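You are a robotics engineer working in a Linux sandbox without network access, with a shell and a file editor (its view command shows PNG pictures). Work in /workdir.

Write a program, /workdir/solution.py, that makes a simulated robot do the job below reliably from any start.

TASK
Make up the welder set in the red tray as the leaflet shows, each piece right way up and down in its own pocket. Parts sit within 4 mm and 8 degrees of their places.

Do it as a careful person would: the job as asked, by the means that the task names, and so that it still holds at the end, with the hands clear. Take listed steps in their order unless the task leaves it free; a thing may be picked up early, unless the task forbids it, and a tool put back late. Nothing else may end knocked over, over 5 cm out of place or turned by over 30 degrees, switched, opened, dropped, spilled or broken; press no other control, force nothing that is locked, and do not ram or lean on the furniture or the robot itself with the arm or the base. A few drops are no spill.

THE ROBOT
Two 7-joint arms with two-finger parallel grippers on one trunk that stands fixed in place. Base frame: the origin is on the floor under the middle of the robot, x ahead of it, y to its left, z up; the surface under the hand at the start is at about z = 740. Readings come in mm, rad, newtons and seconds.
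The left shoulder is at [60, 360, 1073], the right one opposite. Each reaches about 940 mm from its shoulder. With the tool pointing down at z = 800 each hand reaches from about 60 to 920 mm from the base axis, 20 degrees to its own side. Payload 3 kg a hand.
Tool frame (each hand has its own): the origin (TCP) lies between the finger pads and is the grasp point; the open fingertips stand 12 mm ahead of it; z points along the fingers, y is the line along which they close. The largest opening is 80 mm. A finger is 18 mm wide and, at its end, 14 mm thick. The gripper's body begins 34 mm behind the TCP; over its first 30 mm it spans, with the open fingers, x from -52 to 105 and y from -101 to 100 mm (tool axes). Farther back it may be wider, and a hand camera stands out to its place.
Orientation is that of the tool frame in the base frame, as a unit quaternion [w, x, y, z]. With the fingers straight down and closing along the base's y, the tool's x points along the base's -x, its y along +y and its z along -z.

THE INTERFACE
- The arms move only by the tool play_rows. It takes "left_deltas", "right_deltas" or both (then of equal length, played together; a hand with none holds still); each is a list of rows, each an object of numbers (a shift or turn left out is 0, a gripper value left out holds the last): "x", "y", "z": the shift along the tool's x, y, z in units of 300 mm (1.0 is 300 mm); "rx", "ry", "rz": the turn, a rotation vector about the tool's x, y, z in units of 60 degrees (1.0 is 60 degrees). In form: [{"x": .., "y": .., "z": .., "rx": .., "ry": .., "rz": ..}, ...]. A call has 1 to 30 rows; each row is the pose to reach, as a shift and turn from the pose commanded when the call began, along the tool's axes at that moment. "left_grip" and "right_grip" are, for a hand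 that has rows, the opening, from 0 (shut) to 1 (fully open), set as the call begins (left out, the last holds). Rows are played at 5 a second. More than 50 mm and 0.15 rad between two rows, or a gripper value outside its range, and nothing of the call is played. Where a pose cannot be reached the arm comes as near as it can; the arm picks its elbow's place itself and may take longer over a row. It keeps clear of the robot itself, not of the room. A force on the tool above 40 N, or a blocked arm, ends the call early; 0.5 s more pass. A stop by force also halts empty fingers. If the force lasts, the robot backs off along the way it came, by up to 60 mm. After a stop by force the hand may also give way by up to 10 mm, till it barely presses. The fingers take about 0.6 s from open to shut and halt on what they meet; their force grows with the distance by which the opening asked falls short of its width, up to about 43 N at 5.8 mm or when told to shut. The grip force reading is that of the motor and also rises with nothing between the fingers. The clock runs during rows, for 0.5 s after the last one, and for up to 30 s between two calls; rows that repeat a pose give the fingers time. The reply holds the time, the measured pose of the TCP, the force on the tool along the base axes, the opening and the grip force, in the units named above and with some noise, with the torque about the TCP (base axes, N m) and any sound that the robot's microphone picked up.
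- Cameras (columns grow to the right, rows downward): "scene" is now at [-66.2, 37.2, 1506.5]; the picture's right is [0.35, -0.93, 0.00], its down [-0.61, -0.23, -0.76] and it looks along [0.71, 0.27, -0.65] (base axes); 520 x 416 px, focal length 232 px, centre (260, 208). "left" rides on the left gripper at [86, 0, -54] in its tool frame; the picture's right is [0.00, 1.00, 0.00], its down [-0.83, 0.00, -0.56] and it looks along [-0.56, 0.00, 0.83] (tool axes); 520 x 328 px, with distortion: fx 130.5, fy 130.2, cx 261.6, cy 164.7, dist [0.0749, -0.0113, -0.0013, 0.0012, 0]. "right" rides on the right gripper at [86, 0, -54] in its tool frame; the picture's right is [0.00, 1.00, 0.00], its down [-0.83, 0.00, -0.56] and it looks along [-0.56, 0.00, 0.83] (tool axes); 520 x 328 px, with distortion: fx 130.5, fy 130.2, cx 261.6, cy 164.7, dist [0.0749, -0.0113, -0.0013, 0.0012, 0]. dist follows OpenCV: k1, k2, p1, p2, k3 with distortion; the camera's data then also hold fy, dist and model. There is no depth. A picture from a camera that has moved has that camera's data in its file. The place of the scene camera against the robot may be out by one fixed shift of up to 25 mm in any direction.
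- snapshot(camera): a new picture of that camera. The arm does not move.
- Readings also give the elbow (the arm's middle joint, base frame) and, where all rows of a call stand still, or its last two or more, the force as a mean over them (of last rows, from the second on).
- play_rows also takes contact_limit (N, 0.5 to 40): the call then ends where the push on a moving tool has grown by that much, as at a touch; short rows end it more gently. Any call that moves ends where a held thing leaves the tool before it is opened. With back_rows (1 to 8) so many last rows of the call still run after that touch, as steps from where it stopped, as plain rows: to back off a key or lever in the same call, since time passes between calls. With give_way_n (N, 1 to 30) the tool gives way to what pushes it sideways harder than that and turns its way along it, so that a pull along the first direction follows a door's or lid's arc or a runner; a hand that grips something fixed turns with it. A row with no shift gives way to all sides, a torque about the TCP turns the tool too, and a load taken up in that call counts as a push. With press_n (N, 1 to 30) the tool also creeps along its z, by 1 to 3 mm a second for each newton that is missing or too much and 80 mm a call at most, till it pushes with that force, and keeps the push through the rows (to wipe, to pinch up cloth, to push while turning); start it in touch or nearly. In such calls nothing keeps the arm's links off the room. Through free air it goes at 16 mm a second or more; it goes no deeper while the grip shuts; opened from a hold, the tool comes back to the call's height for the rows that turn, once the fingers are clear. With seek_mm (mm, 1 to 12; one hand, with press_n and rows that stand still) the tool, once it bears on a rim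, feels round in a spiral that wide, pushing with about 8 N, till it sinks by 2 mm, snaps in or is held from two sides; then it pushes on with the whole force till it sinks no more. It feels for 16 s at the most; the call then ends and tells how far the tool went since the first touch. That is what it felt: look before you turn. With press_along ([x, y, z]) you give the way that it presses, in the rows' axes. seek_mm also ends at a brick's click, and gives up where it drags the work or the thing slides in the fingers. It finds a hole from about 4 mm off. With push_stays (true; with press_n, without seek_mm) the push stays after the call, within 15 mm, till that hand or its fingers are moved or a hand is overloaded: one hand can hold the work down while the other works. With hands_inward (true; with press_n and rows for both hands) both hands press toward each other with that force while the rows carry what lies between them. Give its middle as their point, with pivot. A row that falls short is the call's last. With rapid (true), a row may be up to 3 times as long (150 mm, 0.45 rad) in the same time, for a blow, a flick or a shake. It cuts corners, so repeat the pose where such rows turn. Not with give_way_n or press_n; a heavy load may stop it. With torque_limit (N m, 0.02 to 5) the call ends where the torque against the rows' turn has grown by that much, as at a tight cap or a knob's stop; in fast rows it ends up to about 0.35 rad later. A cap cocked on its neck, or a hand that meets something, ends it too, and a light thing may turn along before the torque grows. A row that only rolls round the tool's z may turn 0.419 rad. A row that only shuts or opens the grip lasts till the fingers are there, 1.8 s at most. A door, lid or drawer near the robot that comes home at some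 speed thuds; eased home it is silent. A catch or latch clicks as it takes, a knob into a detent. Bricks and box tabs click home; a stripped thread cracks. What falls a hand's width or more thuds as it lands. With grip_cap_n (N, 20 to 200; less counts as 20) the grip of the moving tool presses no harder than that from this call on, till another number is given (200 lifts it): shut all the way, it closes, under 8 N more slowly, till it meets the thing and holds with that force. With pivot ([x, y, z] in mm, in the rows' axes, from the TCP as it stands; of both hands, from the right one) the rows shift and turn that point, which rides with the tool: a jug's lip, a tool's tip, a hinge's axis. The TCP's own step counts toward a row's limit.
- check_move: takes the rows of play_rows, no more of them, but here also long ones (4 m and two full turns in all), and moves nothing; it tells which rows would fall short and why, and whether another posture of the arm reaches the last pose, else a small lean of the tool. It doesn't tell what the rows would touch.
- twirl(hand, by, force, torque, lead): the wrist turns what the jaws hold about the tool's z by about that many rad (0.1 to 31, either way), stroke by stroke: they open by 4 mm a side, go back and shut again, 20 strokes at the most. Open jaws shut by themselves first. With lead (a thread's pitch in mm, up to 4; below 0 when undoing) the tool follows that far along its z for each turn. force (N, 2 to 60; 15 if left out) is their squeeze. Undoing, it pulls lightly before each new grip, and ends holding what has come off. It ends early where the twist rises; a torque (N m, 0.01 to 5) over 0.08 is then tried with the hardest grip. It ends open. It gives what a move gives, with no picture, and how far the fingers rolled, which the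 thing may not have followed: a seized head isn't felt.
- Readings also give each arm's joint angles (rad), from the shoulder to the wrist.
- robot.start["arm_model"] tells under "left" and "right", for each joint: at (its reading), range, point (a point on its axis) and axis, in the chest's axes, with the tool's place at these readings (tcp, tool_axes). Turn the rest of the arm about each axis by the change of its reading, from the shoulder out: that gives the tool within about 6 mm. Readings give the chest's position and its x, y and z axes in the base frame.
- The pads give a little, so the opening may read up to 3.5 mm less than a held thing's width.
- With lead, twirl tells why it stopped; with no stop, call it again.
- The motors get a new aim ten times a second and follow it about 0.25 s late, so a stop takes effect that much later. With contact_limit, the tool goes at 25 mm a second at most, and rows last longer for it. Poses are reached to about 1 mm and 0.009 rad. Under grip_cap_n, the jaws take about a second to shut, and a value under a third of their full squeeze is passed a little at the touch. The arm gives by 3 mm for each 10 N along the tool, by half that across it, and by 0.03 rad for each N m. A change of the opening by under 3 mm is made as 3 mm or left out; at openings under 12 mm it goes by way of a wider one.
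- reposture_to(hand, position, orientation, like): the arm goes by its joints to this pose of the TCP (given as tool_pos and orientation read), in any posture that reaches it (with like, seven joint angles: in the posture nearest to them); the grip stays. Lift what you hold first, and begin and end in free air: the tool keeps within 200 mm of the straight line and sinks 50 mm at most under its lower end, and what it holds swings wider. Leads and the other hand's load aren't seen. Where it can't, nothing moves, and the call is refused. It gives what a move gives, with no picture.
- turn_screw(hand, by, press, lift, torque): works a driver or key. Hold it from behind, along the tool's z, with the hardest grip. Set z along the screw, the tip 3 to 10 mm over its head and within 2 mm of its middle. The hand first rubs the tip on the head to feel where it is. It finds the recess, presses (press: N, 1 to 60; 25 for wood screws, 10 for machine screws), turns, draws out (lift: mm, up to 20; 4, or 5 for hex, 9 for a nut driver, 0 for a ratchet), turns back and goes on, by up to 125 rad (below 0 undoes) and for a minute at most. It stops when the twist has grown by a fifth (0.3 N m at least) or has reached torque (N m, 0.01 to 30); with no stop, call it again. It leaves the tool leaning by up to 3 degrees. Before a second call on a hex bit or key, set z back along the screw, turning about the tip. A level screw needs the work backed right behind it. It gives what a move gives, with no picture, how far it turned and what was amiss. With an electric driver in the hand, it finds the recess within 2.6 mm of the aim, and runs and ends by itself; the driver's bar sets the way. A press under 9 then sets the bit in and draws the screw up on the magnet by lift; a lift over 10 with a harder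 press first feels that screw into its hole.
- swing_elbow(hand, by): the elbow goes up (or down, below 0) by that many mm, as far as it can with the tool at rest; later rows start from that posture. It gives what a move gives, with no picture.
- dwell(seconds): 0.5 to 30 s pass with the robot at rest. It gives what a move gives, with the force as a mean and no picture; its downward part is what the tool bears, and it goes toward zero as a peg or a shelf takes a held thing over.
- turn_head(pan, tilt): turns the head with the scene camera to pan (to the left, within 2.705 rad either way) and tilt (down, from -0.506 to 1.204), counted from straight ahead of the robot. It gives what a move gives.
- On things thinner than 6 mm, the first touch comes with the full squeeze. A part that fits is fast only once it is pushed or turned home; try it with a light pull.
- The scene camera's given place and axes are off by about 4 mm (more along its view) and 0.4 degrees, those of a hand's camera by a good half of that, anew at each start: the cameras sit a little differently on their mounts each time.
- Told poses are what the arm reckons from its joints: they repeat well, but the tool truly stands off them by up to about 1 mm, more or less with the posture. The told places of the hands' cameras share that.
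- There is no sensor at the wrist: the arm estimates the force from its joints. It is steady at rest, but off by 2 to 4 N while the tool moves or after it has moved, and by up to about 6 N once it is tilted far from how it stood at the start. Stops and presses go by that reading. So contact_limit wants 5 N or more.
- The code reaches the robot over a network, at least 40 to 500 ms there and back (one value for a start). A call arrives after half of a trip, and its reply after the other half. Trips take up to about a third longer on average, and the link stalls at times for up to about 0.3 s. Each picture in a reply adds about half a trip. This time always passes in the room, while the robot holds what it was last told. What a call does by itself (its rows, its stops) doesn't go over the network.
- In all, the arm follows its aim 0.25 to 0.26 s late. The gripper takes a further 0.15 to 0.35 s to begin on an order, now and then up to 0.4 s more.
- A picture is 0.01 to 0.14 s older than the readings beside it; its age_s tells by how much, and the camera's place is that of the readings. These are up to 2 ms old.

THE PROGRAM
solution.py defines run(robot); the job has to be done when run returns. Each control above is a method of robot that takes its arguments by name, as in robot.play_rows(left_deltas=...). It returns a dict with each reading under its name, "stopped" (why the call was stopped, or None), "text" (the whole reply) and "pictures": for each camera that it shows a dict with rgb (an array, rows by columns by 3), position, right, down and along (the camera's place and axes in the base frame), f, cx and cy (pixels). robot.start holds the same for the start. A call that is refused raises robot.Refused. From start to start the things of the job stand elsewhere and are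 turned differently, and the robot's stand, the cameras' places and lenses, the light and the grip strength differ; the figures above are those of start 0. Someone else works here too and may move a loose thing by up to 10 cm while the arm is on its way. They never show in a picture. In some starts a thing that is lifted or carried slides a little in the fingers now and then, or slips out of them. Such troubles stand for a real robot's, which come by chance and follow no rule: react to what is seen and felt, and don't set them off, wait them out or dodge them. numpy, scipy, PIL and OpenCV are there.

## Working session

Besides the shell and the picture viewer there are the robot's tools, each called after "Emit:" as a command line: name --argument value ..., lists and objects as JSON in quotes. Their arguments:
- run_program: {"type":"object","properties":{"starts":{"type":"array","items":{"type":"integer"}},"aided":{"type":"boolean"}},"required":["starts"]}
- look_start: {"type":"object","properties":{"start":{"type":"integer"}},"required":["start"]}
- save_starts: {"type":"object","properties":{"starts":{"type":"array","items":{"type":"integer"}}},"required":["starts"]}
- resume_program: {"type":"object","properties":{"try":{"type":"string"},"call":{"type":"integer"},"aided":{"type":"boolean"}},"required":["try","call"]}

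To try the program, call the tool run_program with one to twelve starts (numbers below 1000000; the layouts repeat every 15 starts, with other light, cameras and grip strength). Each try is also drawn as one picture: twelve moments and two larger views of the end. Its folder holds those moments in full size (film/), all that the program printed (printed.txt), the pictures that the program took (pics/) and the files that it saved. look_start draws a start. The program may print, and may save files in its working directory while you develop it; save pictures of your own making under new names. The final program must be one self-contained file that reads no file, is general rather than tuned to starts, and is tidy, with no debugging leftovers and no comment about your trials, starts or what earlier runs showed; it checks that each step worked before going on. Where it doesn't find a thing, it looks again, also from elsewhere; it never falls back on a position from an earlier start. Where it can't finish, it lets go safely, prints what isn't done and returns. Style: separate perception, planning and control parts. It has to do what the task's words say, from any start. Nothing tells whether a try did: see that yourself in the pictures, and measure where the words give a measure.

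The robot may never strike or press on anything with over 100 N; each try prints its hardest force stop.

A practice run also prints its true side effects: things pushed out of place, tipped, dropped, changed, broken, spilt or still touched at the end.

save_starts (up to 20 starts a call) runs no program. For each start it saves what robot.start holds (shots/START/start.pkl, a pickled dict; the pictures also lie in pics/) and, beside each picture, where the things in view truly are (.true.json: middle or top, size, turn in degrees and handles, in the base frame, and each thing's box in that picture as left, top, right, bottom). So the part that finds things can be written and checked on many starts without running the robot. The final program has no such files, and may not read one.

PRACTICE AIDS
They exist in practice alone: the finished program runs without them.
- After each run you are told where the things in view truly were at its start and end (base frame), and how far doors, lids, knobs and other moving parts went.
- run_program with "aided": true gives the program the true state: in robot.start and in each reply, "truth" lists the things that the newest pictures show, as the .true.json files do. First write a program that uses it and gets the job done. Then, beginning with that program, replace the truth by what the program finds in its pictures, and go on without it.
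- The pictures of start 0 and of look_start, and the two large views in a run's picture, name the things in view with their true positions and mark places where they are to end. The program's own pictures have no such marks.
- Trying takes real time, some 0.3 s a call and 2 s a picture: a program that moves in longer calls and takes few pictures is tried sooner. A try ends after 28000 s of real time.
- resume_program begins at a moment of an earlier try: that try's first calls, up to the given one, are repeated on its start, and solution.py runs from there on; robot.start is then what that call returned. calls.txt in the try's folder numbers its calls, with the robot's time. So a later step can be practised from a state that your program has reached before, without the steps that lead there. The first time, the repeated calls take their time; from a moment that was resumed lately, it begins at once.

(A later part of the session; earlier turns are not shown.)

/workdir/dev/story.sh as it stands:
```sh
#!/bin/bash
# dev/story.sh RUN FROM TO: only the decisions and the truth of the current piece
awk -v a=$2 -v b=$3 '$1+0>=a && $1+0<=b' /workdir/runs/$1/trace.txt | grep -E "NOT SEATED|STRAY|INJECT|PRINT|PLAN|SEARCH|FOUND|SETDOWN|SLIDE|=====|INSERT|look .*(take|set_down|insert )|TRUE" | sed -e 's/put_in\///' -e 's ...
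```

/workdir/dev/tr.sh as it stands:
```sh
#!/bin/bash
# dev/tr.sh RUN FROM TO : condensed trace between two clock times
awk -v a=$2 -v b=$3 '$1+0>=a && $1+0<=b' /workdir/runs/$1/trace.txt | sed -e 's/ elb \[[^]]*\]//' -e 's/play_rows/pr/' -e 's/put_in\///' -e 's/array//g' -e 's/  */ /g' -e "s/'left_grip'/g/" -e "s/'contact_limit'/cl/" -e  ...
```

```bash
cd /workdir && dev/tr.sh 021_start62 92 130 200 | grep -v "fit " | head -50; echo; dev/story.sh 021_start68 0 560 220 | head -70
```

```text
 95.0 look 12 insert/check_load ([499.0, 441.0, 814.0], -167.0, 0, 'in tool', ([-13.4, -33.3, 13.2]))
 95.0 pr 3 {cl: 8} [526.5 461.7 814.5] [-76.9 0.1 -0.3] F [0.4, 1.0, -3.7] M [-0.01, 0.09, 0.29] o 58.1 
 96.6 look 13 insert/check_load ([497.0, 440.0, 801.0], -167.0, 0, 'in tool', ([-14.4, -33.7, 13.5]))
 96.6 pr 3 {} [527.8 460.9 815.6] [-76.7 0.1 5.2] F [0.4, -0.3, -4.6] M [0.15, 0.01, 0.06] o 58.1 
 98.2 pr 4 {cl: 6} [527.7 460.9 807.1] [-76.8 0.1 5. ] F [-0.3, 0.1, -4.0] M [0.18, -0.1, 0.12] o 58.1 
 99.6 look 14 insert/push_in ([498.0, 441.0, 792.0], -167.0, 5, 'in tool', ([-13.9, -33.5, 13.9]))
 99.6 EASED True aim-miss [-0. 0.3 0.1] piece in tray [-0.7 59.6 52. ] tilt 5 tray [485.0, 498.0, 752.0]
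 99.6 pr 2 {cl: 6} [528.8 456.8 807.4] [-76.9 0. 5.3] F [0.4, 2.4, -3.6] M [-0.03, 0.17, 0.07] o 58.1 
 100.8 look 15 insert/push_in ([499.0, 437.0, 793.0], -167.0, 5, 'in tool', ([-13.8, -33.5, 13.2]))
 100.8 EASED True aim-miss [0.1 0.5 0.4] piece in tray [-0.8 63.7 53. ] tilt 5 tray [485.0, 498.0, 752.0]
 100.8 pr 7 {cl: 6} [528. 459.9 794. ] [-77.2 0.1 0.2] F [0.5, 2.1, -4.7] M [0.18, -0.1, 0.24] o 58.1 stopped in row 7 TOUCH; the commanded pose now lies on the row's line, as far along as the tool go
 103.2 dwell 0 {'seconds': 0.5} [528.1 459.9 794.1] [-77.2 0.1 0.4] F [1.2, 0.0, -4.7] M [0.15, 0.0, 0.14] o 58.1 
 104.3 pr 2 {cl: 6} [528. 460.4 793.7] [-76.8 -0.1 0.2] F [1.4, 0.1, -4.2] M [0.19, 0.06, 0.1] o 58.1 stopped in row 2 TOUCH; the commanded pose now lies on the row's line, as far along as the tool go
 105.5 dwell 0 {'seconds': 0.5} [528.1 460.3 793.9] [-76.8 -0.1 0.2] F [1.1, -0.2, -4.3] M [0.23, 0.04, 0.09] o 58.1 
 106.7 look 16 insert/push_in ([499.0, 439.0, 780.0], -167.0, 0, 'in tool', ([-14.1, -33.2, 13.9]))
 106.7 EASED False aim-miss [ 0.3 -0. 3.5] piece in tray [-1.2 61.8 40. ] tilt 0 tray [485.0, 498.0, 752.0]
 106.7 pr 2 {} [527.6 459.7 813.8] [-76.8 -0.1 0.2] F [0.3, 0.3, -5.9] M [0.12, 0.06, -0.03] o 58.1 
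 107.9 look 17 insert/check_load ([498.0, 438.0, 800.0], -167.0, 1, 'in tool', ([-14.4, -33.7, 13.8]))
 107.9 pr 3 {} [527.8 459.3 815. ] [-76.6 0.1 5.5] F [0.8, 1.7, -6.3] M [-0.01, 0.02, 0.2] o 58.1 
 109.7 pr 4 {cl: 6} [527.6 459. 807.5] [-76.7 0.2 5.4] F [-0.2, -0.7, -3.8] M [0.03, -0.09, 0.17] o 58.1 
 111.1 look 18 insert/push_in ([498.0, 439.0, 792.0], -167.0, 6, 'in tool', ([-14.1, -33.5, 14.1]))
 111.1 EASED True aim-miss [-0.2 -0.7 0.5] piece in tray [-0.4 60.7 52. ] tilt 6 tray [485.0, 498.0, 752.0]
 111.1 pr 2 {cl: 6} [528.7 455.9 807. ] [-76.7 0.1 5.6] F [0.6, 4.0, -4.4] M [0.12, 0.04, 0.02] o 58.1 
 112.3 look 19 insert/push_in ([499.0, 436.0, 792.0], -167.0, 6, 'in tool', ([-14. , -33.5, 13.6]))
 112.3 EASED True aim-miss [-0.1 0.7 0. ] piece in tray [-0.7 63.8 52. ] tilt 6 tray [485.0, 498.0, 752.0]
 112.3 pr 7 {cl: 6} [528.5 456.6 805.3] [-77. -0.2 3.7] F [0.8, 3.2, -5.1] M [0.23, -0.18, 0.05] o 58.1 stopped in row 4 TOUCH; the commanded pose now lies on the row's line, as far along as the tool 
 114.0 dwell 0 {'seconds': 0.5} [528.4 456.8 804.8] [-77. -0. 3.2] F [2.0, 3.6, -2.6] M [0.12, 0.08, -0.02] o 58.1 
 115.1 pr 7 {cl: 6} [528.5 456.9 799.3] [-76.9 -0.1 1.2] F [1.7, 2.3, -6.0] M [0.32, 0.01, 0.08] o 58.1 stopped in row 4 TOUCH; the commanded pose now lies on the row's line, as far along as the tool 
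 116.6 dwell 0 {'seconds': 0.5} [527.8 456.8 800.1] [-77.1 0.1 1.4] F [-1.6, 2.6, -3.4] M [0.2, 0.01, 0.05] o 58.1 
 117.8 look 20 insert/push_in ([498.0, 436.0, 786.0], -167.0, 3, 'in tool', ([-13.9, -33.7, 13.7]))
 117.8 EASED False aim-miss [-0.1 -2.5 9.7] piece in tray [ 0.3 63.6 46. ] tilt 3 tray [485.0, 496.0, 752.0]
 117.8 pr 2 {} [528.3 455.9 814.8] [-77.1 0.2 1.4] F [-0.3, 1.3, -5.9] M [-0.06, -0.05, 0.1] o 58.1 
 119.0 look 21 insert/check_load ([499.0, 436.0, 800.0], -167.0, 3, 'in tool', ([-13.2, -33. , 14.4]))
 119.0 pr 3 {} [528.8 459.2 815.5] [-77. 0.3 5.4] F [0.9, 0.2, -3.9] M [0.0, 0.13, 0.08] o 58.1 
 120.6 pr 4 {cl: 6} [528.6 458.7 806.6] [-77. 0.2 5.4] F [0.1, 0.4, -5.0] M [0.1, -0.05, 0.17] o 58.1 
 122.0 look 22 insert/push_in ([499.0, 439.0, 792.0], -167.0, 7, 'in tool', ([-13.9, -33.3, 13.2]))
 122.0 EASED True aim-miss [-0. -1.1 -0.5] piece in tray [-1.4 59.7 52. ] tilt 7 tray [485.0, 496.0, 752.0]
 122.0 pr 2 {cl: 6} [529.7 454.3 807.2] [-77. 0.3 5.4] F [1.7, -0.5, -6.1] M [0.09, 0.15, 0.08] o 58.1 
 123.2 look 23 insert/push_in ([500.0, 435.0, 792.0], -167.0, 7, 'in tool', ([-13.5, -33.4, 13.8]))
 123.2 EASED True aim-miss [ 0.1 -1. 0.1] piece in tray [-1.5 63.8 52. ] tilt 7 tray [485.0, 496.0, 752.0]
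 123.2 pr 7 {cl: 6} [529.8 454.6 807.1] [-77. -0. 4.2] F [-0.1, -1.9, -4.9] M [0.23, 0.01, 0.02] o 58.1 stopped in row 3 TOUCH; the commanded pose now lies on the row's line, as far along as the tool 
 124.6 dwell 0 {'seconds': 0.5} [529.9 454.9 806.7] [-77. 0. 3.7] F [0.3, -0.5, -3.9] M [0.07, 0.02, 0.08] o 58.1 
 125.7 pr 7 {cl: 6} [529.4 455.4 806.3] [-77. 0.2 2.8] F [-0.7, 0.0, -1.8] M [-0.06, -0.05, 0.05] o 58.1 stopped in row 3 TOUCH; the commanded pose now lies on the row's line, as far along as the tool
 126.9 dwell 0 {'seconds': 0.5} [529.2 455.5 806.2] [-77. 0.2 2.5] F [-0.2, 3.5, -1.8] M [0.0, -0.16, -0.03] o 58.1 
 128.0 look 24 insert/push_in ([500.0, 435.0, 792.0], -167.0, 5, 'in tool', ([-14. , -33.1, 13.5]))
 128.0 EASED False aim-miss [ 0.5 -3.7 15.8] piece in tray [-1.5 63.8 52. ] tilt 5 tray [485.0, 496.0, 752.0]
 128.0 pr 2 {} [529.3 454.8 814.7] [-77.1 0.1 2.3] F [0.0, 0.4, -5.5] M [0.0, -0.09, -0.03] o 58.1 
 129.2 look 25 insert/check_load ([499.0, 435.0, 800.0], -167.0, 6, 'in tool', ([-13.1, -34. , 14.1]))
 129.2 SLIDE [0. 0. 0. 0. 2. 0.]
 129.2 PRINT pipe welder: it has slid in the fingers.

 59.5 FOUND {'20 mm socket die': ([719.5, 112.8, 739.5]), '25 mm socket die': ([574.4, 88.7, 739.5]), '32 mm socket die': ([565.3, 177.4, 739.5]), '40 mm socket die': ([372. , 294.4, 739.5]), '20 mm spigot die': None, '2
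 59.5 ===== pipe welder
 59.5 SEARCH 20 mm spigot die [653.6 424.9 739.5]
 85.6 NOT SEATED 20 mm spigot die 3
 85.6 STRAY 20 mm spigot die 3 views 0.13/13 [720.4 194.2 830.3] tilt 16 TRUE ([705, 15, 755], 0)
 104 NOT SEATED 20 mm spigot die 3
 104 STRAY 20 mm spigot die 3 views 0.09/17 [355.7 443.9 799.6] tilt 92 TRUE ([705, 15, 755], 0)
 123.4 NOT SEATED 20 mm spigot die 3
 123.4 STRAY 20 mm spigot die 3 views 0.01/15 [770.5 203.1 816. ] tilt 32 TRUE ([705, 15, 755], 0)
 143.7 NOT SEATED 20 mm spigot die 3
 143.7 STRAY 20 mm spigot die 3 views 0.42/75 [705.9 15.1 754.5] tilt 0 TRUE ([705, 15, 755], 0)
 165.6 STRAY 20 mm spigot die 6 views 0.39/212 [705.5 15.8 754.5] tilt 0 TRUE ([705, 15, 755], 0)
 193.5 NOT SEATED 20 mm spigot die 3
 193.5 STRAY 20 mm spigot die 3 views 0.28/48 [705.8 16.6 754.5] tilt 0 TRUE ([705, 15, 755], 0)
 215.8 STRAY 20 mm spigot die 6 views 0.39/177 [705.5 15.5 754.5] tilt 0 TRUE ([705, 15, 755], 0)
 248.4 NOT SEATED 20 mm spigot die 3
 248.4 STRAY 20 mm spigot die 3 views 0.11/22 [358.6 578.6 800.2] tilt 78 TRUE ([705, 15, 755], 0)
 272.4 NOT SEATED 20 mm spigot die 3
 272.4 STRAY 20 mm spigot die 3 views 0.17/27 [751.6 654.9 782.9] tilt 89 TRUE ([705, 15, 755], 0)
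 292.6 STRAY 20 mm spigot die 6 views 0.13/52 [975.7 667.8 788.7] tilt 101 TRUE ([705, 15, 755], 0)
 321.5 NOT SEATED 20 mm spigot die 3
 321.5 STRAY 20 mm spigot die 3 views 0.19/117 [250.1 410.4 796.7] tilt 89 TRUE ([705, 15, 755], 0)
 342.7 STRAY 20 mm spigot die 6 views 0.10/233 [251.9 382.9 793.4] tilt 114 TRUE ([705, 15, 755], 0)
 362.4 NOT SEATED 20 mm spigot die 3
 362.4 STRAY 20 mm spigot die 3 views 0.18/90 [261.5 173.4 821.8] tilt 56 TRUE ([705, 15, 755], 0)
 388 STRAY 20 mm spigot die 6 views 0.19/87 [302.8 95.5 850.1] tilt 164 TRUE ([705, 15, 755], 0)
 419.8 NOT SEATED 20 mm spigot die 3
 419.8 STRAY 20 mm spigot die 3 views 0.17/93 [249.9 571.9 820.8] tilt 93 TRUE ([705, 15, 755], 0)
 444.8 STRAY 20 mm spigot die 6 views 0.22/127 [258.5 581.1 842.5] tilt 20 TRUE ([705, 15, 755], 0)
 472.4 NOT SEATED 20 mm spigot die 3
 472.4 STRAY 20 mm spigot die 3 views 0.52/119 [706. 15.3 754.5] tilt 0 TRUE ([705, 15, 755], 0)
 496.2 STRAY 20 mm spigot die 6 views 0.43/257 [706. 15.3 754.5] tilt 0 TRUE ([705, 15, 755], 0)
 496.2 PLAN pipe welder 2.4 True [613. 655.3 781. 91.8 0. 0. ] open 80
 518.6 look 64 take/check_piece ([647, 668, 768], 2, 0
 524.3 look 65 take ([647, 668, 768], 2, 0
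 524.3 INSERT drop -10.6 cost 0.6
```

```bash
cd /workdir && cat src/20_view.py
```

```text
# ======================================================================================
# Perception, 1: pictures, and fitting a shape's edges to them
# ======================================================================================

COLOURS = ("paper", "table", "red", "green", "blue", "yellow", "dark")


def told_pose(picture):
    axes = np.array([picture[axis] for axis in ("right", "down", "along")], float).T
    return posed(Rotation.from_matrix(axes).as_matrix(), np.array(picture["position"]))


class Camera:
    """What is learnt about the hand camera while the program runs."""

    def __init__(self, mount):
        self.mount = mount              # its told pose in the tool's frame
        self.correction = np.eye(4)     # from its told pose to its true one
        self.slack = 6.0                # how far that may still be out
        self.table_colour = np.ones(3)


@lru_cache(maxsize=2)
def pixel_rays(rows, columns, focal, centre, distortion):
    """The direction in the camera's axes along which each pixel looks."""
    pixels = np.mgrid[:columns, :rows].T.reshape(-1, 1, 2).astype(float)
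    matrix = np.array([(focal[0], 0, centre[0]), (0, focal[1], centre[1]), (0, 0, 1)])
    flat = cv2.undistortPoints(pixels, matrix, np.array(distortion)).reshape(rows, columns, 2)
    return np.dstack([flat, np.ones((rows, columns))]).astype(np.float32)


class View:
    """One picture of the hand camera, with the pose and opening of the hand."""

    def __init__(self, picture, camera, opening):
        self.camera, self.opening = camera, opening
        self.rgb = cv2.GaussianBlur(np.asarray(picture["rgb"], np.float32), (0, 0), 0.6)
        self.focal = (picture["f"], picture.get("fy", picture["f"]))
        self.centre = (picture["cx"] - 0.5, picture["cy"] - 0.5)
        self.distortion = tuple(picture.get("dist", np.zeros(5)))
        self.told = told_pose(picture)
        self.tool = self.told @ inverse(camera.mount)

    @property
    def pose(self):
        return self.told @ self.camera.correction

    @property
    def rays(self):
        return pixel_rays(*self.rgb.shape[:2], self.focal, self.centre, self.distortion)

    @cached_property
    def clear(self):
        """The pixels that are off the picture's border and do not show the gripper."""
        mount = self.camera.mount @ self.camera.correction
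        rays = self.rays @ mount[:3, :3].T
        slopes = rays[..., 1:] / np.minimum(rays[..., :1], -1e-3)
        margin = 1.5 + self.camera.slack
        hidden = np.zeros(rays.shape[:2], bool)
        for x in (9.0, 3.0, -3.0, -9.0):
            y, z = np.moveaxis(mount[1:3, 3] + slopes * (x - mount[0, 3]), -1, 0)
            outward = abs(y) - self.opening / 2
            thickness = 14 + 12 * np.clip((-z - 4) / 17, 0, 1)
            hidden |= (z < 11 + margin) & (outward > -margin) & (outward < thickness + margin)
            hidden |= z < -32 + margin
        return np.pad(~hidden[4:-4, 4:-4], 4)

    @cached_property
    def labels(self):
        """For each pixel the number of its colour in COLOURS, or -1 where it is not clear."""
        red, green, blue = np.moveaxis((self.rgb + 2) / self.camera.table_colour, -1, 0)
        tests = {
            "red": red > 1.6 * green,
            "green": (green > 1.8 * red) & (green > 1.2 * blue),
            "blue": (blue > 2.4 * red) & (blue > 0.5),
            "yellow": (green > 1.7 * blue) & (green > 0.5),
            "dark": (green < 0.33) | ((green < 0.85) & (blue > 1.17 * red)),
            "table": (abs(np.log(blue / red) - 0.02) < 0.24) & (abs(np.log(green / red)) < 0.16),
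        }
        labels = np.select(list(tests.values()), [COLOURS.index(name) for name in tests], 0)
        return np.where(self.clear, labels, -1).astype(np.int8)

    @cached_property
    def bare(self):
        """The pixels that surely show the table."""
        return ndimage.binary_erosion(self.labels == COLOURS.index("table"), np.ones((3, 3)))

    def forget_masks(self):
        for name in ("clear", "labels", "bare"):
            self.__dict__.pop(name, None)

    def project(self, points):
        """Pixels of points; those far outside the lens's field land outside the picture."""
        local = apply(inverse(self.pose), points)
        x, y = (local[:, :2] / np.maximum(local[:, 2:], 1e-3)).T
        k1, k2, p1, p2, k3 = self.distortion
        r2 = np.minimum(x * x + y * y, 5.0)
        gain = 1 + r2 * (k1 + r2 * (k2 + r2 * k3))
        bent = np.c_[x * gain + 2 * p1 * x * y + p2 * (r2 + 2 * x * x),
                     y * gain + 2 * p2 * x * y + p1 * (r2 + 2 * y * y)]
        return np.where(r2[:, None] < 5.0, bent * self.focal + self.centre, -1e3)

    def read(self, image, points):
        """An image's values at the pixels nearest to points."""
        last = np.array(image.shape[1::-1]) - 1
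        columns, rows = np.clip(self.project(points) + 0.5, 0, last).astype(int).T
        return image[rows, columns]

    def colours(self, pixels):
        """White-balanced colours at pixels; the table is about (1, 1, 1)."""
        rows, columns = pixels[..., 1], pixels[..., 0]
        planes = [ndimage.map_coordinates(self.rgb[..., k], [rows, columns], order=1,
                                          mode="nearest") for k in range(3)]
        return np.stack(planes, -1) / self.camera.table_colour

    def sees(self, points, covers=(), backdrops=True):
        """Which points are in the picture, clear of the gripper and of the given bodies.

        Bodies behind the points count too, unless `backdrops` is false.
        """
        seen = self.read(self.clear, points)
        for body in covers:
            if seen.any() and bounds_meet(self, points, body):
                hidden = self.overlaps(points, body, 1.5)
                seen &= ~(hidden & (backdrops | (self.ranges(points) > self.ranges(body).min())))
        return seen

    def cover(self, bodies):
        """The pixels within the silhouettes of convex bodies."""
        mask = np.zeros(self.rgb.shape[:2], np.uint8)
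        for body in bodies:
            if len(body) < 20:
                body = np.vstack([body + share * (body - other) for other in body
                                  for share in (-0.1, -0.3, -0.5)])
            pixels = self.project(body)
            pixels = pixels[pixels[:, 0] > -999].round().astype(np.int32)
            if len(pixels):
                cv2.fillConvexPoly(mask, cv2.convexHull(pixels), 1)
        return mask > 0

    def ranges(self, points):
        return np.linalg.norm(points - self.pose[:3, 3], axis=1)

    def flatten(self, points):
        """Central projection onto a level plane, where silhouettes are easy to find."""
        rays = points - self.pose[:3, 3]
        drop = np.maximum(-rays[:, 2:], 5.0)
        return rays[:, :2] / drop, drop[:, 0]

    def silhouette(self, body):
        """Indices of a convex body's corners along its silhouette, anticlockwise from above."""
        return cv2.convexHull(self.flatten(body)[0].astype(np.float32), returnPoints=False)[:, 0]

    def overlaps(self, points, body, margin):
        """Which points lie within the margin of a convex body's silhouette."""
        corners = self.flatten(body)[0][self.silhouette(body)]
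        sides = np.roll(corners, -1, axis=0) - corners
        normals = sides[:, ::-1] * (1, -1) / (np.linalg.norm(sides, axis=1)[:, None] + 1e-12)
        flat, drop = self.flatten(points)
        beyond = flat @ normals.T - np.sum(corners * normals, axis=1)
        return beyond.max(axis=1, initial=-np.inf) * drop < margin


@dataclass
class Edges:
    """Edge measurements along a shape's outline."""
    points: np.ndarray      # on the shape
    slopes: np.ndarray      # pixels that the edge moves outward for each mm a point moves
    misses: np.ndarray      # pixels that the picture's edge lies further out
    found: np.ndarray       # whether the picture has an edge there at all


def outline_points(view, outline, pose):
    """Points along an outline's silhouette, and the direction it runs in at each."""
    bodies = [apply(pose, body) for body in outline.bodies]
    eye = view.pose[:3, 3]
    points, tangents = [], []
    for body in bodies:
        corners = body[view.silhouette(body)]
        sides = np.roll(corners, -1, axis=0) - corners
        marks = np.r_[0, np.cumsum(np.linalg.norm(np.cross(sides, eye - corners), axis=1)
                                   / np.sum((eye - corners) ** 2, axis=1))] * view.focal[0]
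        count = int(np.clip(marks[-1] / 2.0, 10, 250))
        places = (np.arange(count) + 0.5) * marks[-1] / count
        side = np.searchsorted(marks, places) - 1
        share = (places - marks[side]) / (marks[side + 1] - marks[side])
        along = corners[side] + sides[side] * share[:, None]
        keep = np.ones(count, bool)
        for other in bodies:
            if other is not body and bounds_meet(view, body, other):
                keep &= ~view.overlaps(along, other, 0.5)
        if outline.facing is not None:
            sight = eye - along
            keep &= sight @ (pose[:3, :3] @ outline.facing) > 0.3 * np.linalg.norm(sight, axis=1)
        points.append(along[keep])
        tangents.append(sides[side][keep])
    tangents = np.vstack(tangents)
    return np.vstack(points), tangents / np.linalg.norm(tangents, axis=1)[:, None]


def bounds_meet(view, a, b):
    a, b = view.flatten(a)[0], view.flatten(b)[0]
    return np.all(a.min(axis=0) <= b.max(axis=0)) and np.all(b.min(axis=0) <= a.max(axis=0))


def measure_edges(view, shape, pose, reach, covers=(), floor=-np.inf):
    """Looks for each outline of a shape within `reach` pixels of where the pose puts it."""
    places = np.arange(-reach - 0.5, reach + 0.51, 0.5)
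    offsets = places[1:-1]
    parts = []
    for outline in shape.outlines:
        points, tangents = outline_points(view, outline, pose)
        seen = view.sees(points, covers, outline.facing is None) & (points[:, 2] > floor)
        for body in shape.others:
            seen[seen] = ~view.overlaps(points[seen], apply(pose, body), 0.0)
        points, tangents = points[seen], tangents[seen]
        pixels = view.project(points)
        jacobian = np.stack([view.project(points + 0.01 * axis) - pixels
                             for axis in np.eye(3)], axis=2) / 0.01
        along = np.einsum("nij,nj->ni", jacobian, tangents)
        normals = along[:, ::-1] * (-1, 1) / (np.linalg.norm(along, axis=1)[:, None] + 1e-12)
        profiles = view.colours(pixels[:, None] + normals[:, None] * places[:, None])
        profiles = np.max([profiles @ mix for mix in CONTRAST[outline.colour]], axis=0)
        rise = profiles[:, 2:] - profiles[:, :-2]
        peaks = (rise[:, 1:-1] >= rise[:, :-2]) & (rise[:, 1:-1] > rise[:, 2:])
        merit = peaks * rise[:, 1:-1] * np.exp(-0.5 * (offsets[1:-1] / reach) ** 2)
        best = merit.argmax(axis=1) + 1
        before, peak, after = (rise[np.arange(len(best)), best + k] for k in (-1, 0, 1))
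        fine = np.clip(0.25 * (after - before) / np.maximum(2 * peak - before - after, 1e-6),
                       -0.25, 0.25)
        parts.append((points, np.einsum("ni,nij->nj", normals, jacobian), offsets[best] + fine,
                      merit.max(axis=1) > 0.035))
    return Edges(*(np.concatenate(column) for column in zip(*parts)))


def edge_equations(edges, frame):
    """How each edge moves when its point moves by a twist in the axes of a frame."""
    levers = edges.points - frame[:3, 3]
    return np.c_[edges.slopes @ frame[:3, :3], np.cross(levers, edges.slopes) @ frame[:3, :3]]


def solve_robustly(equations, misses, spread, offset, scale):
    """The step that best closes the misses, with outliers played down and a prior."""
    change = np.zeros(len(spread))
    prior = 1 / np.maximum(spread, 1e-7) ** 2
    for _ in range(5):
        weights = 1 / (1 + ((misses - equations @ change) / scale) ** 2)
        weighted = equations.T * weights
        change = np.linalg.solve(weighted @ equations + np.diag(prior),
                                 weighted @ misses - prior * offset)
    return change


@dataclass
class Fit:
    pose: np.ndarray
    score: float        # the share of the outline in view that has an edge right on it
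    count: int          # of outline points in view


LYING_FLAT = np.array([30, 30, 0, 0, 0, 0.5])


def fit_shape(shape, views, pose, spread=LYING_FLAT, reach=6.0, frame=None, covers=(),
              floor=-np.inf):
    """Moves a shape, by twists in the axes of `frame`, until its edges meet the pictures'.

    `spread` tells how far each of the six may go; the frame is level and at the shape
    unless given.
    """
    frame = shift(*pose[:3, 3]) if frame is None else frame
    twist, fitted = np.zeros(6), pose
    for span in np.geomspace(reach, 2.0, 3).round().tolist() + [2.0, 2.0]:
        edges = [measure_edges(view, shape, fitted, span, covers, floor) for view in views]
        moved = shift(*frame[:3, :3] @ twist[:3]) @ frame
        equations = np.vstack([edge_equations(e, moved)[e.found] for e in edges])
        misses = np.concatenate([e.misses[e.found] for e in edges])
        change = solve_robustly(equations, misses, spread, twist, span / 5)
        twist += change
        fitted = frame @ step(twist) @ inverse(frame) @ pose
    count = sum(len(e.found) for e in edges)
    score = np.sum(np.exp(-0.5 * ((misses - equations @ change) / 0.6) ** 2)) / max(count, 1)
    return Fit(fitted, score, count)


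def colour_share(views, piece, pose, covers, floor=-np.inf):
    """How much of what the views should show of a piece above a floor has its colour."""
    bodies = [apply(pose, body).clip((-np.inf, -np.inf, floor))
              for body in piece.shape.outlines[0].bodies]
    labels = np.concatenate([
        view.labels[ndimage.binary_erosion(view.cover(bodies)) & view.clear & ~view.cover(covers)]
        for view in views])
    return np.sum(labels == COLOURS.index(piece.colour)) / max(len(labels), 1)


def calibrate(camera, views, tray, covers=()):
    """Finds the camera's true place on the hand from views of the tray; gives the tray's pose."""
    spread = np.array([5, 5, 5, 0.01, 0.01, 0.01, 30, 30, 1.0, 0, 0, 0.5])
    for span in (5.0, 3.0, 2.0, 2.0):
        edges = [measure_edges(view, TRAY, tray, span, covers) for view in views]
        equations = np.vstack([
            np.c_[-edge_equations(e, view.pose), edge_equations(e, tray)][e.found]
            for e, view in zip(edges, views)])
        misses = np.concatenate([e.misses[e.found] for e in edges])
        offset = np.r_[twist_of(camera.correction), 0, 0, tray[2, 3] - TABLE_Z, 0, 0, 0]
        change = solve_robustly(equations, misses, spread, offset, span / 5)
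        camera.correction = camera.correction @ step(change[:6])
        tray = tray @ step(change[6:])
    camera.slack = 1.0
    for view in views:
        view.forget_masks()
    return tray
```

```bash
cd /workdir && cat src/25_find.py src/26_stray.py; cat dev/lib.py
```

```text
# ======================================================================================
# Perception, 2: finding things, and mapping what else stands on the table
# ======================================================================================

CELL = 3.0
GRID_ORIGIN = np.array([150.0, -330.0])
GRID_SHAPE = (300, 490)
GRID = GRID_ORIGIN + CELL * np.stack(np.indices(GRID_SHAPE), -1)
TALLEST = 280.0


def cells_of(points):
    """Indices into the table's grid."""
    cells = np.clip((points[:, :2] - GRID_ORIGIN) / CELL + 0.5, 0, np.array(GRID_SHAPE) - 1)
    return tuple(cells.astype(int).T)


def footprint(bodies, origin=GRID_ORIGIN, size=GRID_SHAPE):
    """The cells under convex bodies."""
    mask = np.zeros(size, np.uint8)
    for body in bodies:
        corners = ((body[:, :2] - origin) / CELL * 16)[:, ::-1].round().astype(np.int32)
        cv2.fillConvexPoly(mask, cv2.convexHull(corners), 1, shift=4)
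    return mask > 0


def widen(mask, by):
    return cv2.distanceTransform(np.uint8(~mask), cv2.DIST_L2, 5) * CELL <= by


def table_colour(views):
    """The commonest colour in front of the arm."""
    points = np.array([(x, y, TABLE_Z) for x in range(300, 760, 10) for y in range(0, 900, 10)])
    return np.median(np.vstack([view.read(view.rgb, points[view.sees(points)])
                                for view in views]), axis=0)


def evidence(views, colour, z):
    """For each cell, how well the views agree (up to 1) that there is this colour at height z.

    It is negative where they see through to the table or the tray.
    """
    points = np.c_[GRID.reshape(-1, 2), np.full(GRID[..., 0].size, z)]
    labels = np.array([view.read(view.labels, points) for view in views])
    wanted = labels == COLOURS.index(colour)
    through = labels == COLOURS.index("table")
    if colour not in ("red", "paper"):
        through |= labels == COLOURS.index("red")
    votes = (wanted.sum(0) - 1.5 * through.sum(0)) / np.maximum((labels >= 0).sum(0), 1)
    return np.clip(votes, -0.5, 1).reshape(GRID_SHAPE).astype(np.float32)


def candidates(shape, votes, table, count):
    """The poses on the table at which a shape's footprint best matches the evidence, best first."""
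    bodies = shape.outlines[0].bodies
    radius = np.hypot(*np.vstack(bodies).T[:2]).max()
    half = int(radius / CELL) + 6
    peaks = []
    for yaw in np.linspace(0, shape.period, int(shape.period * radius / 9) + 1, endpoint=False):
        inside = footprint([apply(turn(z=yaw), body) for body in bodies], -half * CELL,
                           (2 * half + 1,) * 2)
        ring = widen(inside, 13) & ~widen(inside, 3)
        match = (cv2.filter2D(votes, -1, np.float32(inside / inside.sum()))
                 - cv2.filter2D(votes.clip(0), -1, np.float32(ring / ring.sum())))
        match = cv2.GaussianBlur(match, (0, 0), 1.0)
        tops = np.argwhere((match == cv2.dilate(match, np.ones((7, 7)))) & (match > 0.1))
        peaks += [(match[i, j], shift(*GRID[i, j], table) @ turn(z=yaw)) for i, j in tops]
    poses = []
    for _, pose in sorted(peaks, key=lambda peak: -peak[0]):
        if all(distance(pose, other) > max(radius / 2, 24) or angle_between(pose, other) > 0.7
               for other in poses):
            poses.append(pose)
            if len(poses) == count:
                break
    return poses


def nearest_views(views, pose, count=4):
    point = pose[None, :3, 3]
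    showing = [view for view in views if view.sees(point)[0]] or views
    return sorted(showing, key=lambda view: distance(view.pose, pose))[:count]


class World:
    """What is known about the table and the things on it."""

    def __init__(self):
        self.tray = None
        self.leaflet = None
        self.loose = {}         # the pose of each piece that is found but not in its pocket
        self.lost = {}          # where each piece that has gone astray was last
        self.seated = []
        self.failed_grasps = []
        self.clutter = np.zeros(GRID_SHAPE, np.float32)     # heights of all else
        self.front_edge = GRID_ORIGIN[0]

    @property
    def table(self):
        return self.tray[2, 3]

    def enter(self, piece, pose):
        self.lost.pop(piece, None)
        self.loose[piece] = pose
        self.clutter[widen(footprint(piece.shape.bodies_at(pose)), 15)] = 0

    def lose(self, piece, near):
        self.loose.pop(piece, None)
        self.seated = [other for other in self.seated if other is not piece]
        self.lost[piece] = np.array(near[:3])

    def block(self, bodies, height):
        """Notes that something unknown stands under these bodies."""
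        self.clutter = np.maximum(self.clutter, np.float32(height * widen(footprint(bodies), 25)))

    def tick_off(self, piece):
        self.loose.pop(piece, None)
        self.lost.pop(piece, None)
        self.seated.append(piece)

    def bodies(self, but=None):
        """Those of the leaflet and of the pieces, but for one."""
        poses = {piece: seat(piece, self.tray) for piece in self.seated} | self.loose
        bodies = [] if self.leaflet is None else LEAFLET.bodies_at(self.leaflet)
        return bodies + [body for piece, pose in poses.items() if piece is not but
                         for body in piece.shape.bodies_at(pose)]


class Relief:
    """The heights of the table, the tray with its pockets, and the known things but one."""

    PITCH = CELL / 2
    ORIGIN = GRID_ORIGIN - PITCH / 2

    def __init__(self, world, but=None):
        self.heights = np.full(np.multiply(GRID_SHAPE, 2), world.table, np.float32)
        self.stamp(TRAY.bodies_at(world.tray)[0], np.maximum)
        for rim, depth in POCKETS:
            floor = np.vstack([rim - (0, 0, depth), rim * (1, 1, 0)])
            self.stamp(apply(world.tray, floor), lambda old, new: np.where(new > 0, new, old))
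        for body in world.bodies(but):
            self.stamp(body, np.maximum)

    def stamp(self, body, merge):
        (i, j), (k, m) = self.cells(body).min(axis=0), self.cells(body).max(axis=0) + 1
        spots = self.ORIGIN + self.PITCH * np.mgrid[i:k, j:m].reshape(2, -1).T
        drops = pierce(body, np.c_[spots, np.full(len(spots), 2000.0)], -np.array([UP]))
        self.heights[i:k, j:m] = merge(self.heights[i:k, j:m], 2000 - drops.reshape(k - i, m - j))

    def cells(self, points):
        last = np.array(self.heights.shape) - 1
        return np.clip((points[..., :2] - self.ORIGIN) / self.PITCH + 0.5, 0, last).astype(int)

    def disc(self, radius):
        half = int(radius / self.PITCH)
        return np.uint8(np.hypot(*np.mgrid[-half:half + 1, -half:half + 1]) * self.PITCH <= radius)


def find_tray(views, table, least_score):
    poses = candidates(TRAY, evidence(views, "red", table + 20), table, 4)
    fits = [fit_shape(TRAY, nearest_views(views, pose, 6), pose) for pose in poses]
    fits = [fit for fit in fits if fit.score > least_score]
    return max(fits, key=lambda fit: fit.score).pose if fits else None


def find_leaflet(views, tray):
    """The leaflet stands behind the tray and faces the robot."""
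    votes = evidence(views, "paper", TABLE_Z + 12)
    votes[np.linalg.norm(GRID - tray[:2, 3], axis=-1) > 560] = -0.5
    poses = candidates(LEAFLET, votes, tray[2, 3], 6)
    poses = [pose if pose[:2, 1] @ pose[:2, 3] > 0 else pose @ turn(z=np.pi) for pose in poses]
    fits = [fit_shape(LEAFLET, nearest_views(views, pose, 6), pose, reach=8) for pose in poses]
    fits = [fit for fit in fits if fit.score > 0.25 and fit.count > 200]
    return max(fits, key=lambda fit: fit.score).pose if fits else None


def sightings(world, views, pieces):
    """For each of some pieces of one kind, its fits wherever it might stand on the table."""
    covers = world.bodies()
    height = np.mean([piece.middle[2] for piece in pieces])
    votes = evidence(views, pieces[0].colour, world.table + height)
    surrounded = ~widen(~widen(votes < -0.4, 75), 72)
    votes[~surrounded | footprint(covers + TRAY.bodies_at(world.tray))] = -0.5
    fits = {piece: [] for piece in pieces}
    for piece in pieces:
        for pose in candidates(piece.shape, votes, world.table, 2 * len(pieces) + 3):
            fit = fit_shape(piece.shape, nearest_views(views, pose), pose, covers=covers)
            fit.score *= min(1, fit.count / 40)
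            fits[piece].append(fit)
    return fits


def find_pieces(world, views):
    """Enters the pieces that stand on the table; each thing seen is one piece at most."""
    for kind in ("welder", "tape", "marker", "stand", "die"):
        group = [piece for piece in PIECES if piece.kind == kind]
        spots, best = [], {}
        for row, fits in enumerate(sightings(world, views, group).values()):
            for fit in sorted(fits, key=lambda fit: -fit.score):
                if all(distance(fit.pose, spot) > 22 for spot in spots):
                    spots.append(fit.pose)
                column = np.argmin([distance(fit.pose, spot) for spot in spots])
                best.setdefault((row, column), fit)
        scores = np.zeros((len(group), len(spots)))
        for index, fit in best.items():
            scores[index] = max(fit.score - 0.42, 0)
        for row, column in zip(*linear_sum_assignment(-scores)):
            if scores[row, column] > 0:
                world.enter(group[row], levelled(group[row], best[row, column].pose, world.table))


def shadow(view, points, z):
    """Where the lines of sight through points meet the level z."""
    eye = view.pose[:3, 3]
    return eye[:2] + view.flatten(points)[0] * (eye[2] - z)


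def map_clutter(world, views):
    """Enters the heights at which no view sees through, away from the known things.

    Such a place counts if it is joined to the table or hides bare table from two views.
    """
    def solid(cells, height):
        points = np.c_[GRID[cells], np.full(cells.sum(), world.table + height)]
        found = cells.copy()
        found[cells] = ~np.any([view.read(view.bare, points) for view in views], axis=0)
        return found

    known = world.bodies() + TRAY.bodies_at(world.tray)
    unknown = ~widen(footprint(known), 15)
    standing = solid(unknown, 3)
    in_sight = [~widen(footprint([shadow(view, body, world.table) for body in known]) | standing, 9)
                for view in views]
    heights = np.zeros(GRID_SHAPE, np.float32)
    for height in np.r_[3:40:4, 40:TALLEST:12]:
        cells = solid(unknown if height < 70 else standing, height)
        standing &= cells
        points = np.c_[GRID[cells], np.full(cells.sum(), world.table + height)]
        witnesses = np.sum([view.sees(points) & bare[cells_of(shadow(view, points, world.table))]
                            for view, bare in zip(views, in_sight)], axis=0)
        cells[cells] = witnesses >= 2
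        heights[cells | standing] = height + (4 if height < 40 else 12)
    edge = np.argmax((heights == 0).mean(axis=1) > 0.4)
    heights[:edge + 8] = 0
    world.clutter, world.front_edge = ndimage.grey_opening(heights, (2, 2)), GRID[edge, 0, 0]


# ======================================================================================
# Perception, 3: finding a piece that has gone astray, however it lies
# ======================================================================================

class Traces:
    """What some views show of a colour that the known things do not account for."""

    def __init__(self, world, views, colour):
        self.world, self.views, self.relief = world, views, Relief(world)
        self.ground = cv2.erode(self.relief.heights, self.relief.disc(3.0))
        self.images = [self.weigh(view, colour) for view in views]

    def weigh(self, view, colour):
        """Each pixel's say on points above the tray's top, and on those that it may hide."""
        known = ndimage.binary_dilation(view.cover(self.world.bodies()))
        mine = ndimage.binary_closing(view.labels == COLOURS.index(colour), iterations=2)
        past = view.clear & ~mine & ~known
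        say = (mine & ~known) - cv2.distanceTransform(np.uint8(past), cv2.DIST_L2, 3).clip(0, 5)
        return np.dstack([say, np.where(view.labels == COLOURS.index("red"), 0, say)])

    def support(self, points):
        """How well points agree, up to 1, with being on such a thing."""
        flat = points.reshape(-1, 3)
        says = np.mean([view.read(image, flat) for view, image in zip(self.views, self.images)], 0)
        sunk = self.ground[tuple(self.relief.cells(flat).T)] - flat[:, 2] - 1.5
        low = flat[:, 2] < self.world.table + TRAY_TOP + 1
        return (np.where(low, says[:, 1], says[:, 0]) - sunk.clip(0, 10)).reshape(points.shape[:-1])

    def heaps(self, spot, size):
        """The middles of the things of about this size near a spot, likeliest first."""
        ranges = np.linalg.norm(GRID - spot[:2], axis=-1)
        near = (ranges < 260) & (GRID[..., 0] > self.world.front_edge + 10)
        levels = self.world.table + np.arange(5, 90, 6)
        mass = np.zeros(GRID_SHAPE + levels.shape, np.float32)
        for index, z in enumerate(levels):
            mass[near, index] = self.support(np.c_[GRID[near], np.full(near.sum(), z)]).clip(0) ** 2
        mass = cv2.GaussianBlur(mass, (0, 0), 0.4 * size / CELL)
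        total = mass.sum(axis=-1) * np.where(self.world.clutter > 0, 0.3, 1)
        peaks = map(tuple, np.argwhere((total == ndimage.maximum_filter(total, 9)) & (total > 0.1)))
        return [np.r_[GRID[at], np.average(levels, weights=mass[at])]
                for at in sorted(peaks, key=lambda at: (ranges[at] + 150) / total[at])]


@lru_cache(maxsize=None)
def probe_points(piece):
    """Points spread over the main bodies of a piece, and the same a little way outside."""
    bodies, dice = piece.shape.outlines[0].bodies, np.random.default_rng(0)
    sizes = np.array([ConvexHull(body).area for body in bodies])
    points, outward = [], []
    for body, count in zip(bodies, (56 * sizes / sizes.sum()).astype(int) + 1):
        a, b = dice.choice(body, count), dice.choice(body, count)
        points.append(a + (b - a) * dice.uniform(-0.5, 0.5, (count, 1)).clip(0))
        rays = dice.normal(size=(count, 3)) * np.ptp(body, axis=0)
        rays /= np.linalg.norm(rays, axis=1, keepdims=True)
        starts = body.mean(axis=0) + 200 * rays
        outward.append(starts - rays * (pierce(body, starts, -rays)[:, None] - 4))
    return np.vstack(points), np.vstack(outward)


def rough_poses(traces, piece, heap):
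    """Poses about a heap in which a piece fills the traces well, best first."""
    dice = np.random.default_rng(0)
    centre = probe_points(piece)[0].mean(axis=0)
    probes = np.array(probe_points(piece)) - centre
    squares = np.mean(probes[0] ** 2, axis=0)
    levers = 1.5 * np.sqrt(squares.sum() - squares)

    def merit(turns, places):
        points = np.einsum("nij,spj->snpi", turns.as_matrix(), probes) + places[:, None]
        inside, outside = traces.support(points)
        return np.mean(inside - outside.clip(0) ** 2, axis=1)

    turns = Rotation.from_quat(dice.normal(size=(4000, 4)) * (
        (0.15, 0.15, 1, 1) if piece.kind == "welder" else 1))
    places = heap + dice.normal(size=(4000, 3)) * (3 + np.array([0.2, 0.2, 0.03]) * piece.radius)
    best = np.argsort(-merit(turns, places))[:160]
    turns, places, rows = turns[best], places[best], np.arange(len(best))
    for stride in np.geomspace(6, 1, 16):
        steps = dice.normal(size=(8, len(rows), 6)) * stride * (np.arange(8) > 0)[:, None, None]
        steps = steps.reshape(-1, 6)
        turns = turns[np.tile(rows, 8)] * Rotation.from_rotvec(steps[:, 3:] / levers)
        places = np.tile(places, (8, 1)) + 0.6 * steps[:, :3]
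        merits = merit(turns, places)
        best = merits.reshape(8, -1).argmax(axis=0) * len(rows) + rows
        turns, places, merits = turns[best], places[best], merits[best]
    poses = []
    for pose in (posed(turns.as_matrix(), places) @ shift(*-centre))[np.argsort(-merits)]:
        if len(poses) < 14 and not any(alike(piece, pose, other) for other in poses):
            poses.append(pose)
    return poses


def alike(piece, a, b):
    """Whether a piece looks much the same in two poses."""
    _, along, up = np.diag(a[:3, :3].T @ b[:3, :3])
    cosine = up if piece.is_round else abs(along) if piece.kind == "marker" else min(up, abs(along))
    return cosine > np.cos(22 * DEG) and separation(piece, a, b) < 7


def separation(piece, a, b):
    return np.linalg.norm(apply(a, piece.middle) - apply(b, piece.middle))


def best_fit(world, views, piece, poses):
    """The best fit of a piece that any of some poses at one place leads to, with either end up."""
    def ranked_fits(poses):
        fits = [fit_shape(piece.shape, views, pose, np.array([8, 8, 8, 0.3, 0.3, 0.3]), 4.0,
                          shift(*apply(pose, piece.middle)), world.bodies()) for pose in poses]
        return sorted(fits, key=lambda fit: (0.25 - fit.score) * fit.count)

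    flip = shift(*piece.middle) @ turn(y=np.pi) @ shift(*-piece.middle)
    fits = ranked_fits(poses)
    fits = ranked_fits([fit.pose @ way for fit in fits[:4] for way in (np.eye(4), flip)])
    return ranked_fits([fit.pose for fit in fits[:3]])[0]


def find_stray(world, views, piece, spot):
    """The likeliest fit of a piece near a spot; what stood there all along counts less."""
    traces = Traces(world, views, piece.colour)
    starts = [rough_poses(traces, piece, heap)
              for heap in traces.heaps(spot, min(piece.radius, 35))[:3]]
    starts += [[fit.pose] for fit in sightings(world, views, [piece])[piece] if fit.score > 0.42]
    fits = [best_fit(world, views, piece, poses) for poses in starts]
    for fit in fits:
        fit.score *= min(1, fit.count / 60)
        fit.score -= 0.2 * (world.clutter[cells_of(apply(fit.pose, [piece.middle]))][0] > 0)
        fit.score -= max(0.6 - colour_share(views, piece, fit.pose, world.bodies()), 0)
        fit.pose = levelled(piece, fit.pose, world.table)
    return max(fits, key=lambda fit: fit.score, default=Fit(shift(*spot), 0.0, 0))


def likeliest_stray(world, views, spot):
    """The lost piece that the views show best, and its fit."""
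    fits = {piece: find_stray(world, views, piece, spot) for piece in world.lost}
    return max(fits.items(), key=lambda item: item[1].score)


import os,glob,pickle,re,sys,time
exec(''.join(open(f).read() for f in sorted(glob.glob('/workdir/src/*.py'))),globals())
np.set_printoptions(precision=2,suppress=True,linewidth=200)
MOUNT=shift(86.2,0,-54.1); MOUNT[:3,:3]=np.array([[0,1,0],[-.8265,0,-.5629],[-.5629,0,.8265]]).T
def mkview(p,cam,opening=80):
    v=View(p,cam,opening); v.raw=p['rgb']; return v
WORD={20:'twenty',25:'twenty-five',32:'thirty-two',40:'forty'}
def truename(p):
    if p.kind=='die':
        n,_,k,_=p.name.split(); return f'{WORD[int(n)]} millimetre {k} die'
    return {'tape':'round tape measure','marker':'wax marker','stand':'welder stand','welder':'tested pipe welder'}[p.kind]
def truepose(T,name):
    t=[t for t in T if t['name']==name]
    return on_table(*t[0]['centre'][:2],t[0]['yaw']*DEG) if t else None
def draw(v,items,sc=3,covers=(),gamma=1.0,crop=None):
    im=cv2.resize((255*(v.raw[...,::-1]/255.)**gamma).astype(np.uint8),None,fx=sc,fy=sc,interpolation=cv2.INTER_CUBIC)
    for sh,po in items:
        e=measure_edges(v,sh,po,2.0,covers)
        for q,m,f in zip(v.project(e.points),e.misses,e.found):
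            cv2.circle(im,tuple(int(round(a*8)) for a in (q+.5)*sc-.5),8,(255,255,0) if f and abs(m)<.7 else (0,255,255) if f else (255,0,255),-1,cv2.LINE_AA,3)
    if crop is not None:
        c=v.project(np.array([crop[0]],float))[0]; im=cv2.getRectSubPix(im,(crop[1]*sc,crop[2]*sc),tuple(map(float,c*sc)))
    return im[::-1,::-1].copy()
def sheet(ims,nc,path='/workdir/v/m1.png'):
    ims=list(ims)
    while len(ims)%nc: ims.append(ims[0]*0)
    cv2.imwrite(path,np.vstack([np.hstack(ims[i:i+nc]) for i in range(0,len(ims),nc)]))
def runmount(D):
    t=np.median([twist_of(inverse(MOUNT)@inverse(l['tool'])@told_pose(l['pic'])) for l in D['log'] if 'tool' in l],axis=0)
    return MOUNT@step(t)
def unpack(p):
    if isinstance(p['rgb'],bytes): p={**p,'rgb':cv2.imdecode(np.frombuffer(p['rgb'],np.uint8),1)[...,::-1]}
    return p
def world_of(l,D):
    w=World(); w.tray=l['tray']; w.leaflet=D['leaflet']; w.clutter=D['clutter'].copy(); w.front_edge=D['front']; w.seated=[PIECES[i] for i in l['seated']]
    w.loose={PIECES[i]:p for i,p in l['loose'].items()}; w.lost={PIECES[i]:p for i,p in l.get('lost',{}).items()}; return w
def camera_of(D):
    cam=Camera(D['mount'] if 'mount' in D else runmount(D)); cam.correction=D['corr']; cam.table_colour=D['table']; cam.slack=1.0; return cam
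def view_of(l,cam):
    p=unpack(l['pic']); v=View(p,cam,l['opening']); v.log=l; v.raw=p['rgb']; v.tag=l['tag']; v.truth=l.get('truth'); return v
def loadrun(path):
    D=pickle.load(open(f'/workdir/runs/{path}/log.pkl','rb')); cam=Camera(D['mount'] if 'mount' in D else runmount(D)); cam.correction=D['corr']; cam.table_colour=D['table']; cam.slack=1.0
    V=[]
    for l in D['log']:
        V.append(view_of(l,cam))
    return V,list(D['truth'].values()),cam
def ortho(v,pose,z,xs,ys,sc=4,mask=True,gamma=.7):
    X,Y=np.meshgrid(np.arange(xs[0],xs[1],1/sc)+.5/sc,np.arange(ys[1],ys[0],-1/sc)-.5/sc)
    P=apply(pose,np.c_[X.ravel(),Y.ravel(),np.full(X.size,z)])
    px=v.project(P).astype(np.float32).reshape(*X.shape,2)
    im=cv2.remap((255*(v.raw[...,::-1]/255.)**gamma).astype(np.uint8),px[...,0],px[...,1],cv2.INTER_CUBIC)
    if mask: im[~v.sees(P).reshape(X.shape)]=0
    return im
def gridon(im,xs,ys,sc,st=10):
    im=im.copy()
    for x in range(int(np.ceil(xs[0]/st))*st,int(xs[1]),st):
        u=int((x-xs[0])*sc); im[:,u]=im[:,u]*.7+60; 
        if x%(2*st)==0: cv2.putText(im,str(x),(u+1,12),0,.4,(0,255,255),1)
    for y in range(int(np.ceil(ys[0]/st))*st+st*(ys[0]%st==0),int(ys[1]),st):
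        u=int((ys[1]-y)*sc); im[u]=im[u]*.7+60
        if y%(2*st)==0: cv2.putText(im,str(y),(1,u-1),0,.4,(0,255,255),1)
    return im
def loadsurvey(s):
    D=pickle.load(open(glob.glob(f'/workdir/runs/00[67]_start{s}/log.pkl')[0],'rb')); log=D['log'] if isinstance(D,dict) else D
    cam=Camera(MOUNT); V=[mkview(l[2],cam) for l in log[1:7]]
    cam.table_colour=table_colour(V); return V,pickle.load(open('/workdir/dev/truths.pkl','rb'))[s],cam
PAL=np.array([(255,255,255),(110,140,160),(0,0,220),(0,200,0),(255,60,0),(0,230,230),(30,30,30),(120,0,120)],np.uint8)
```

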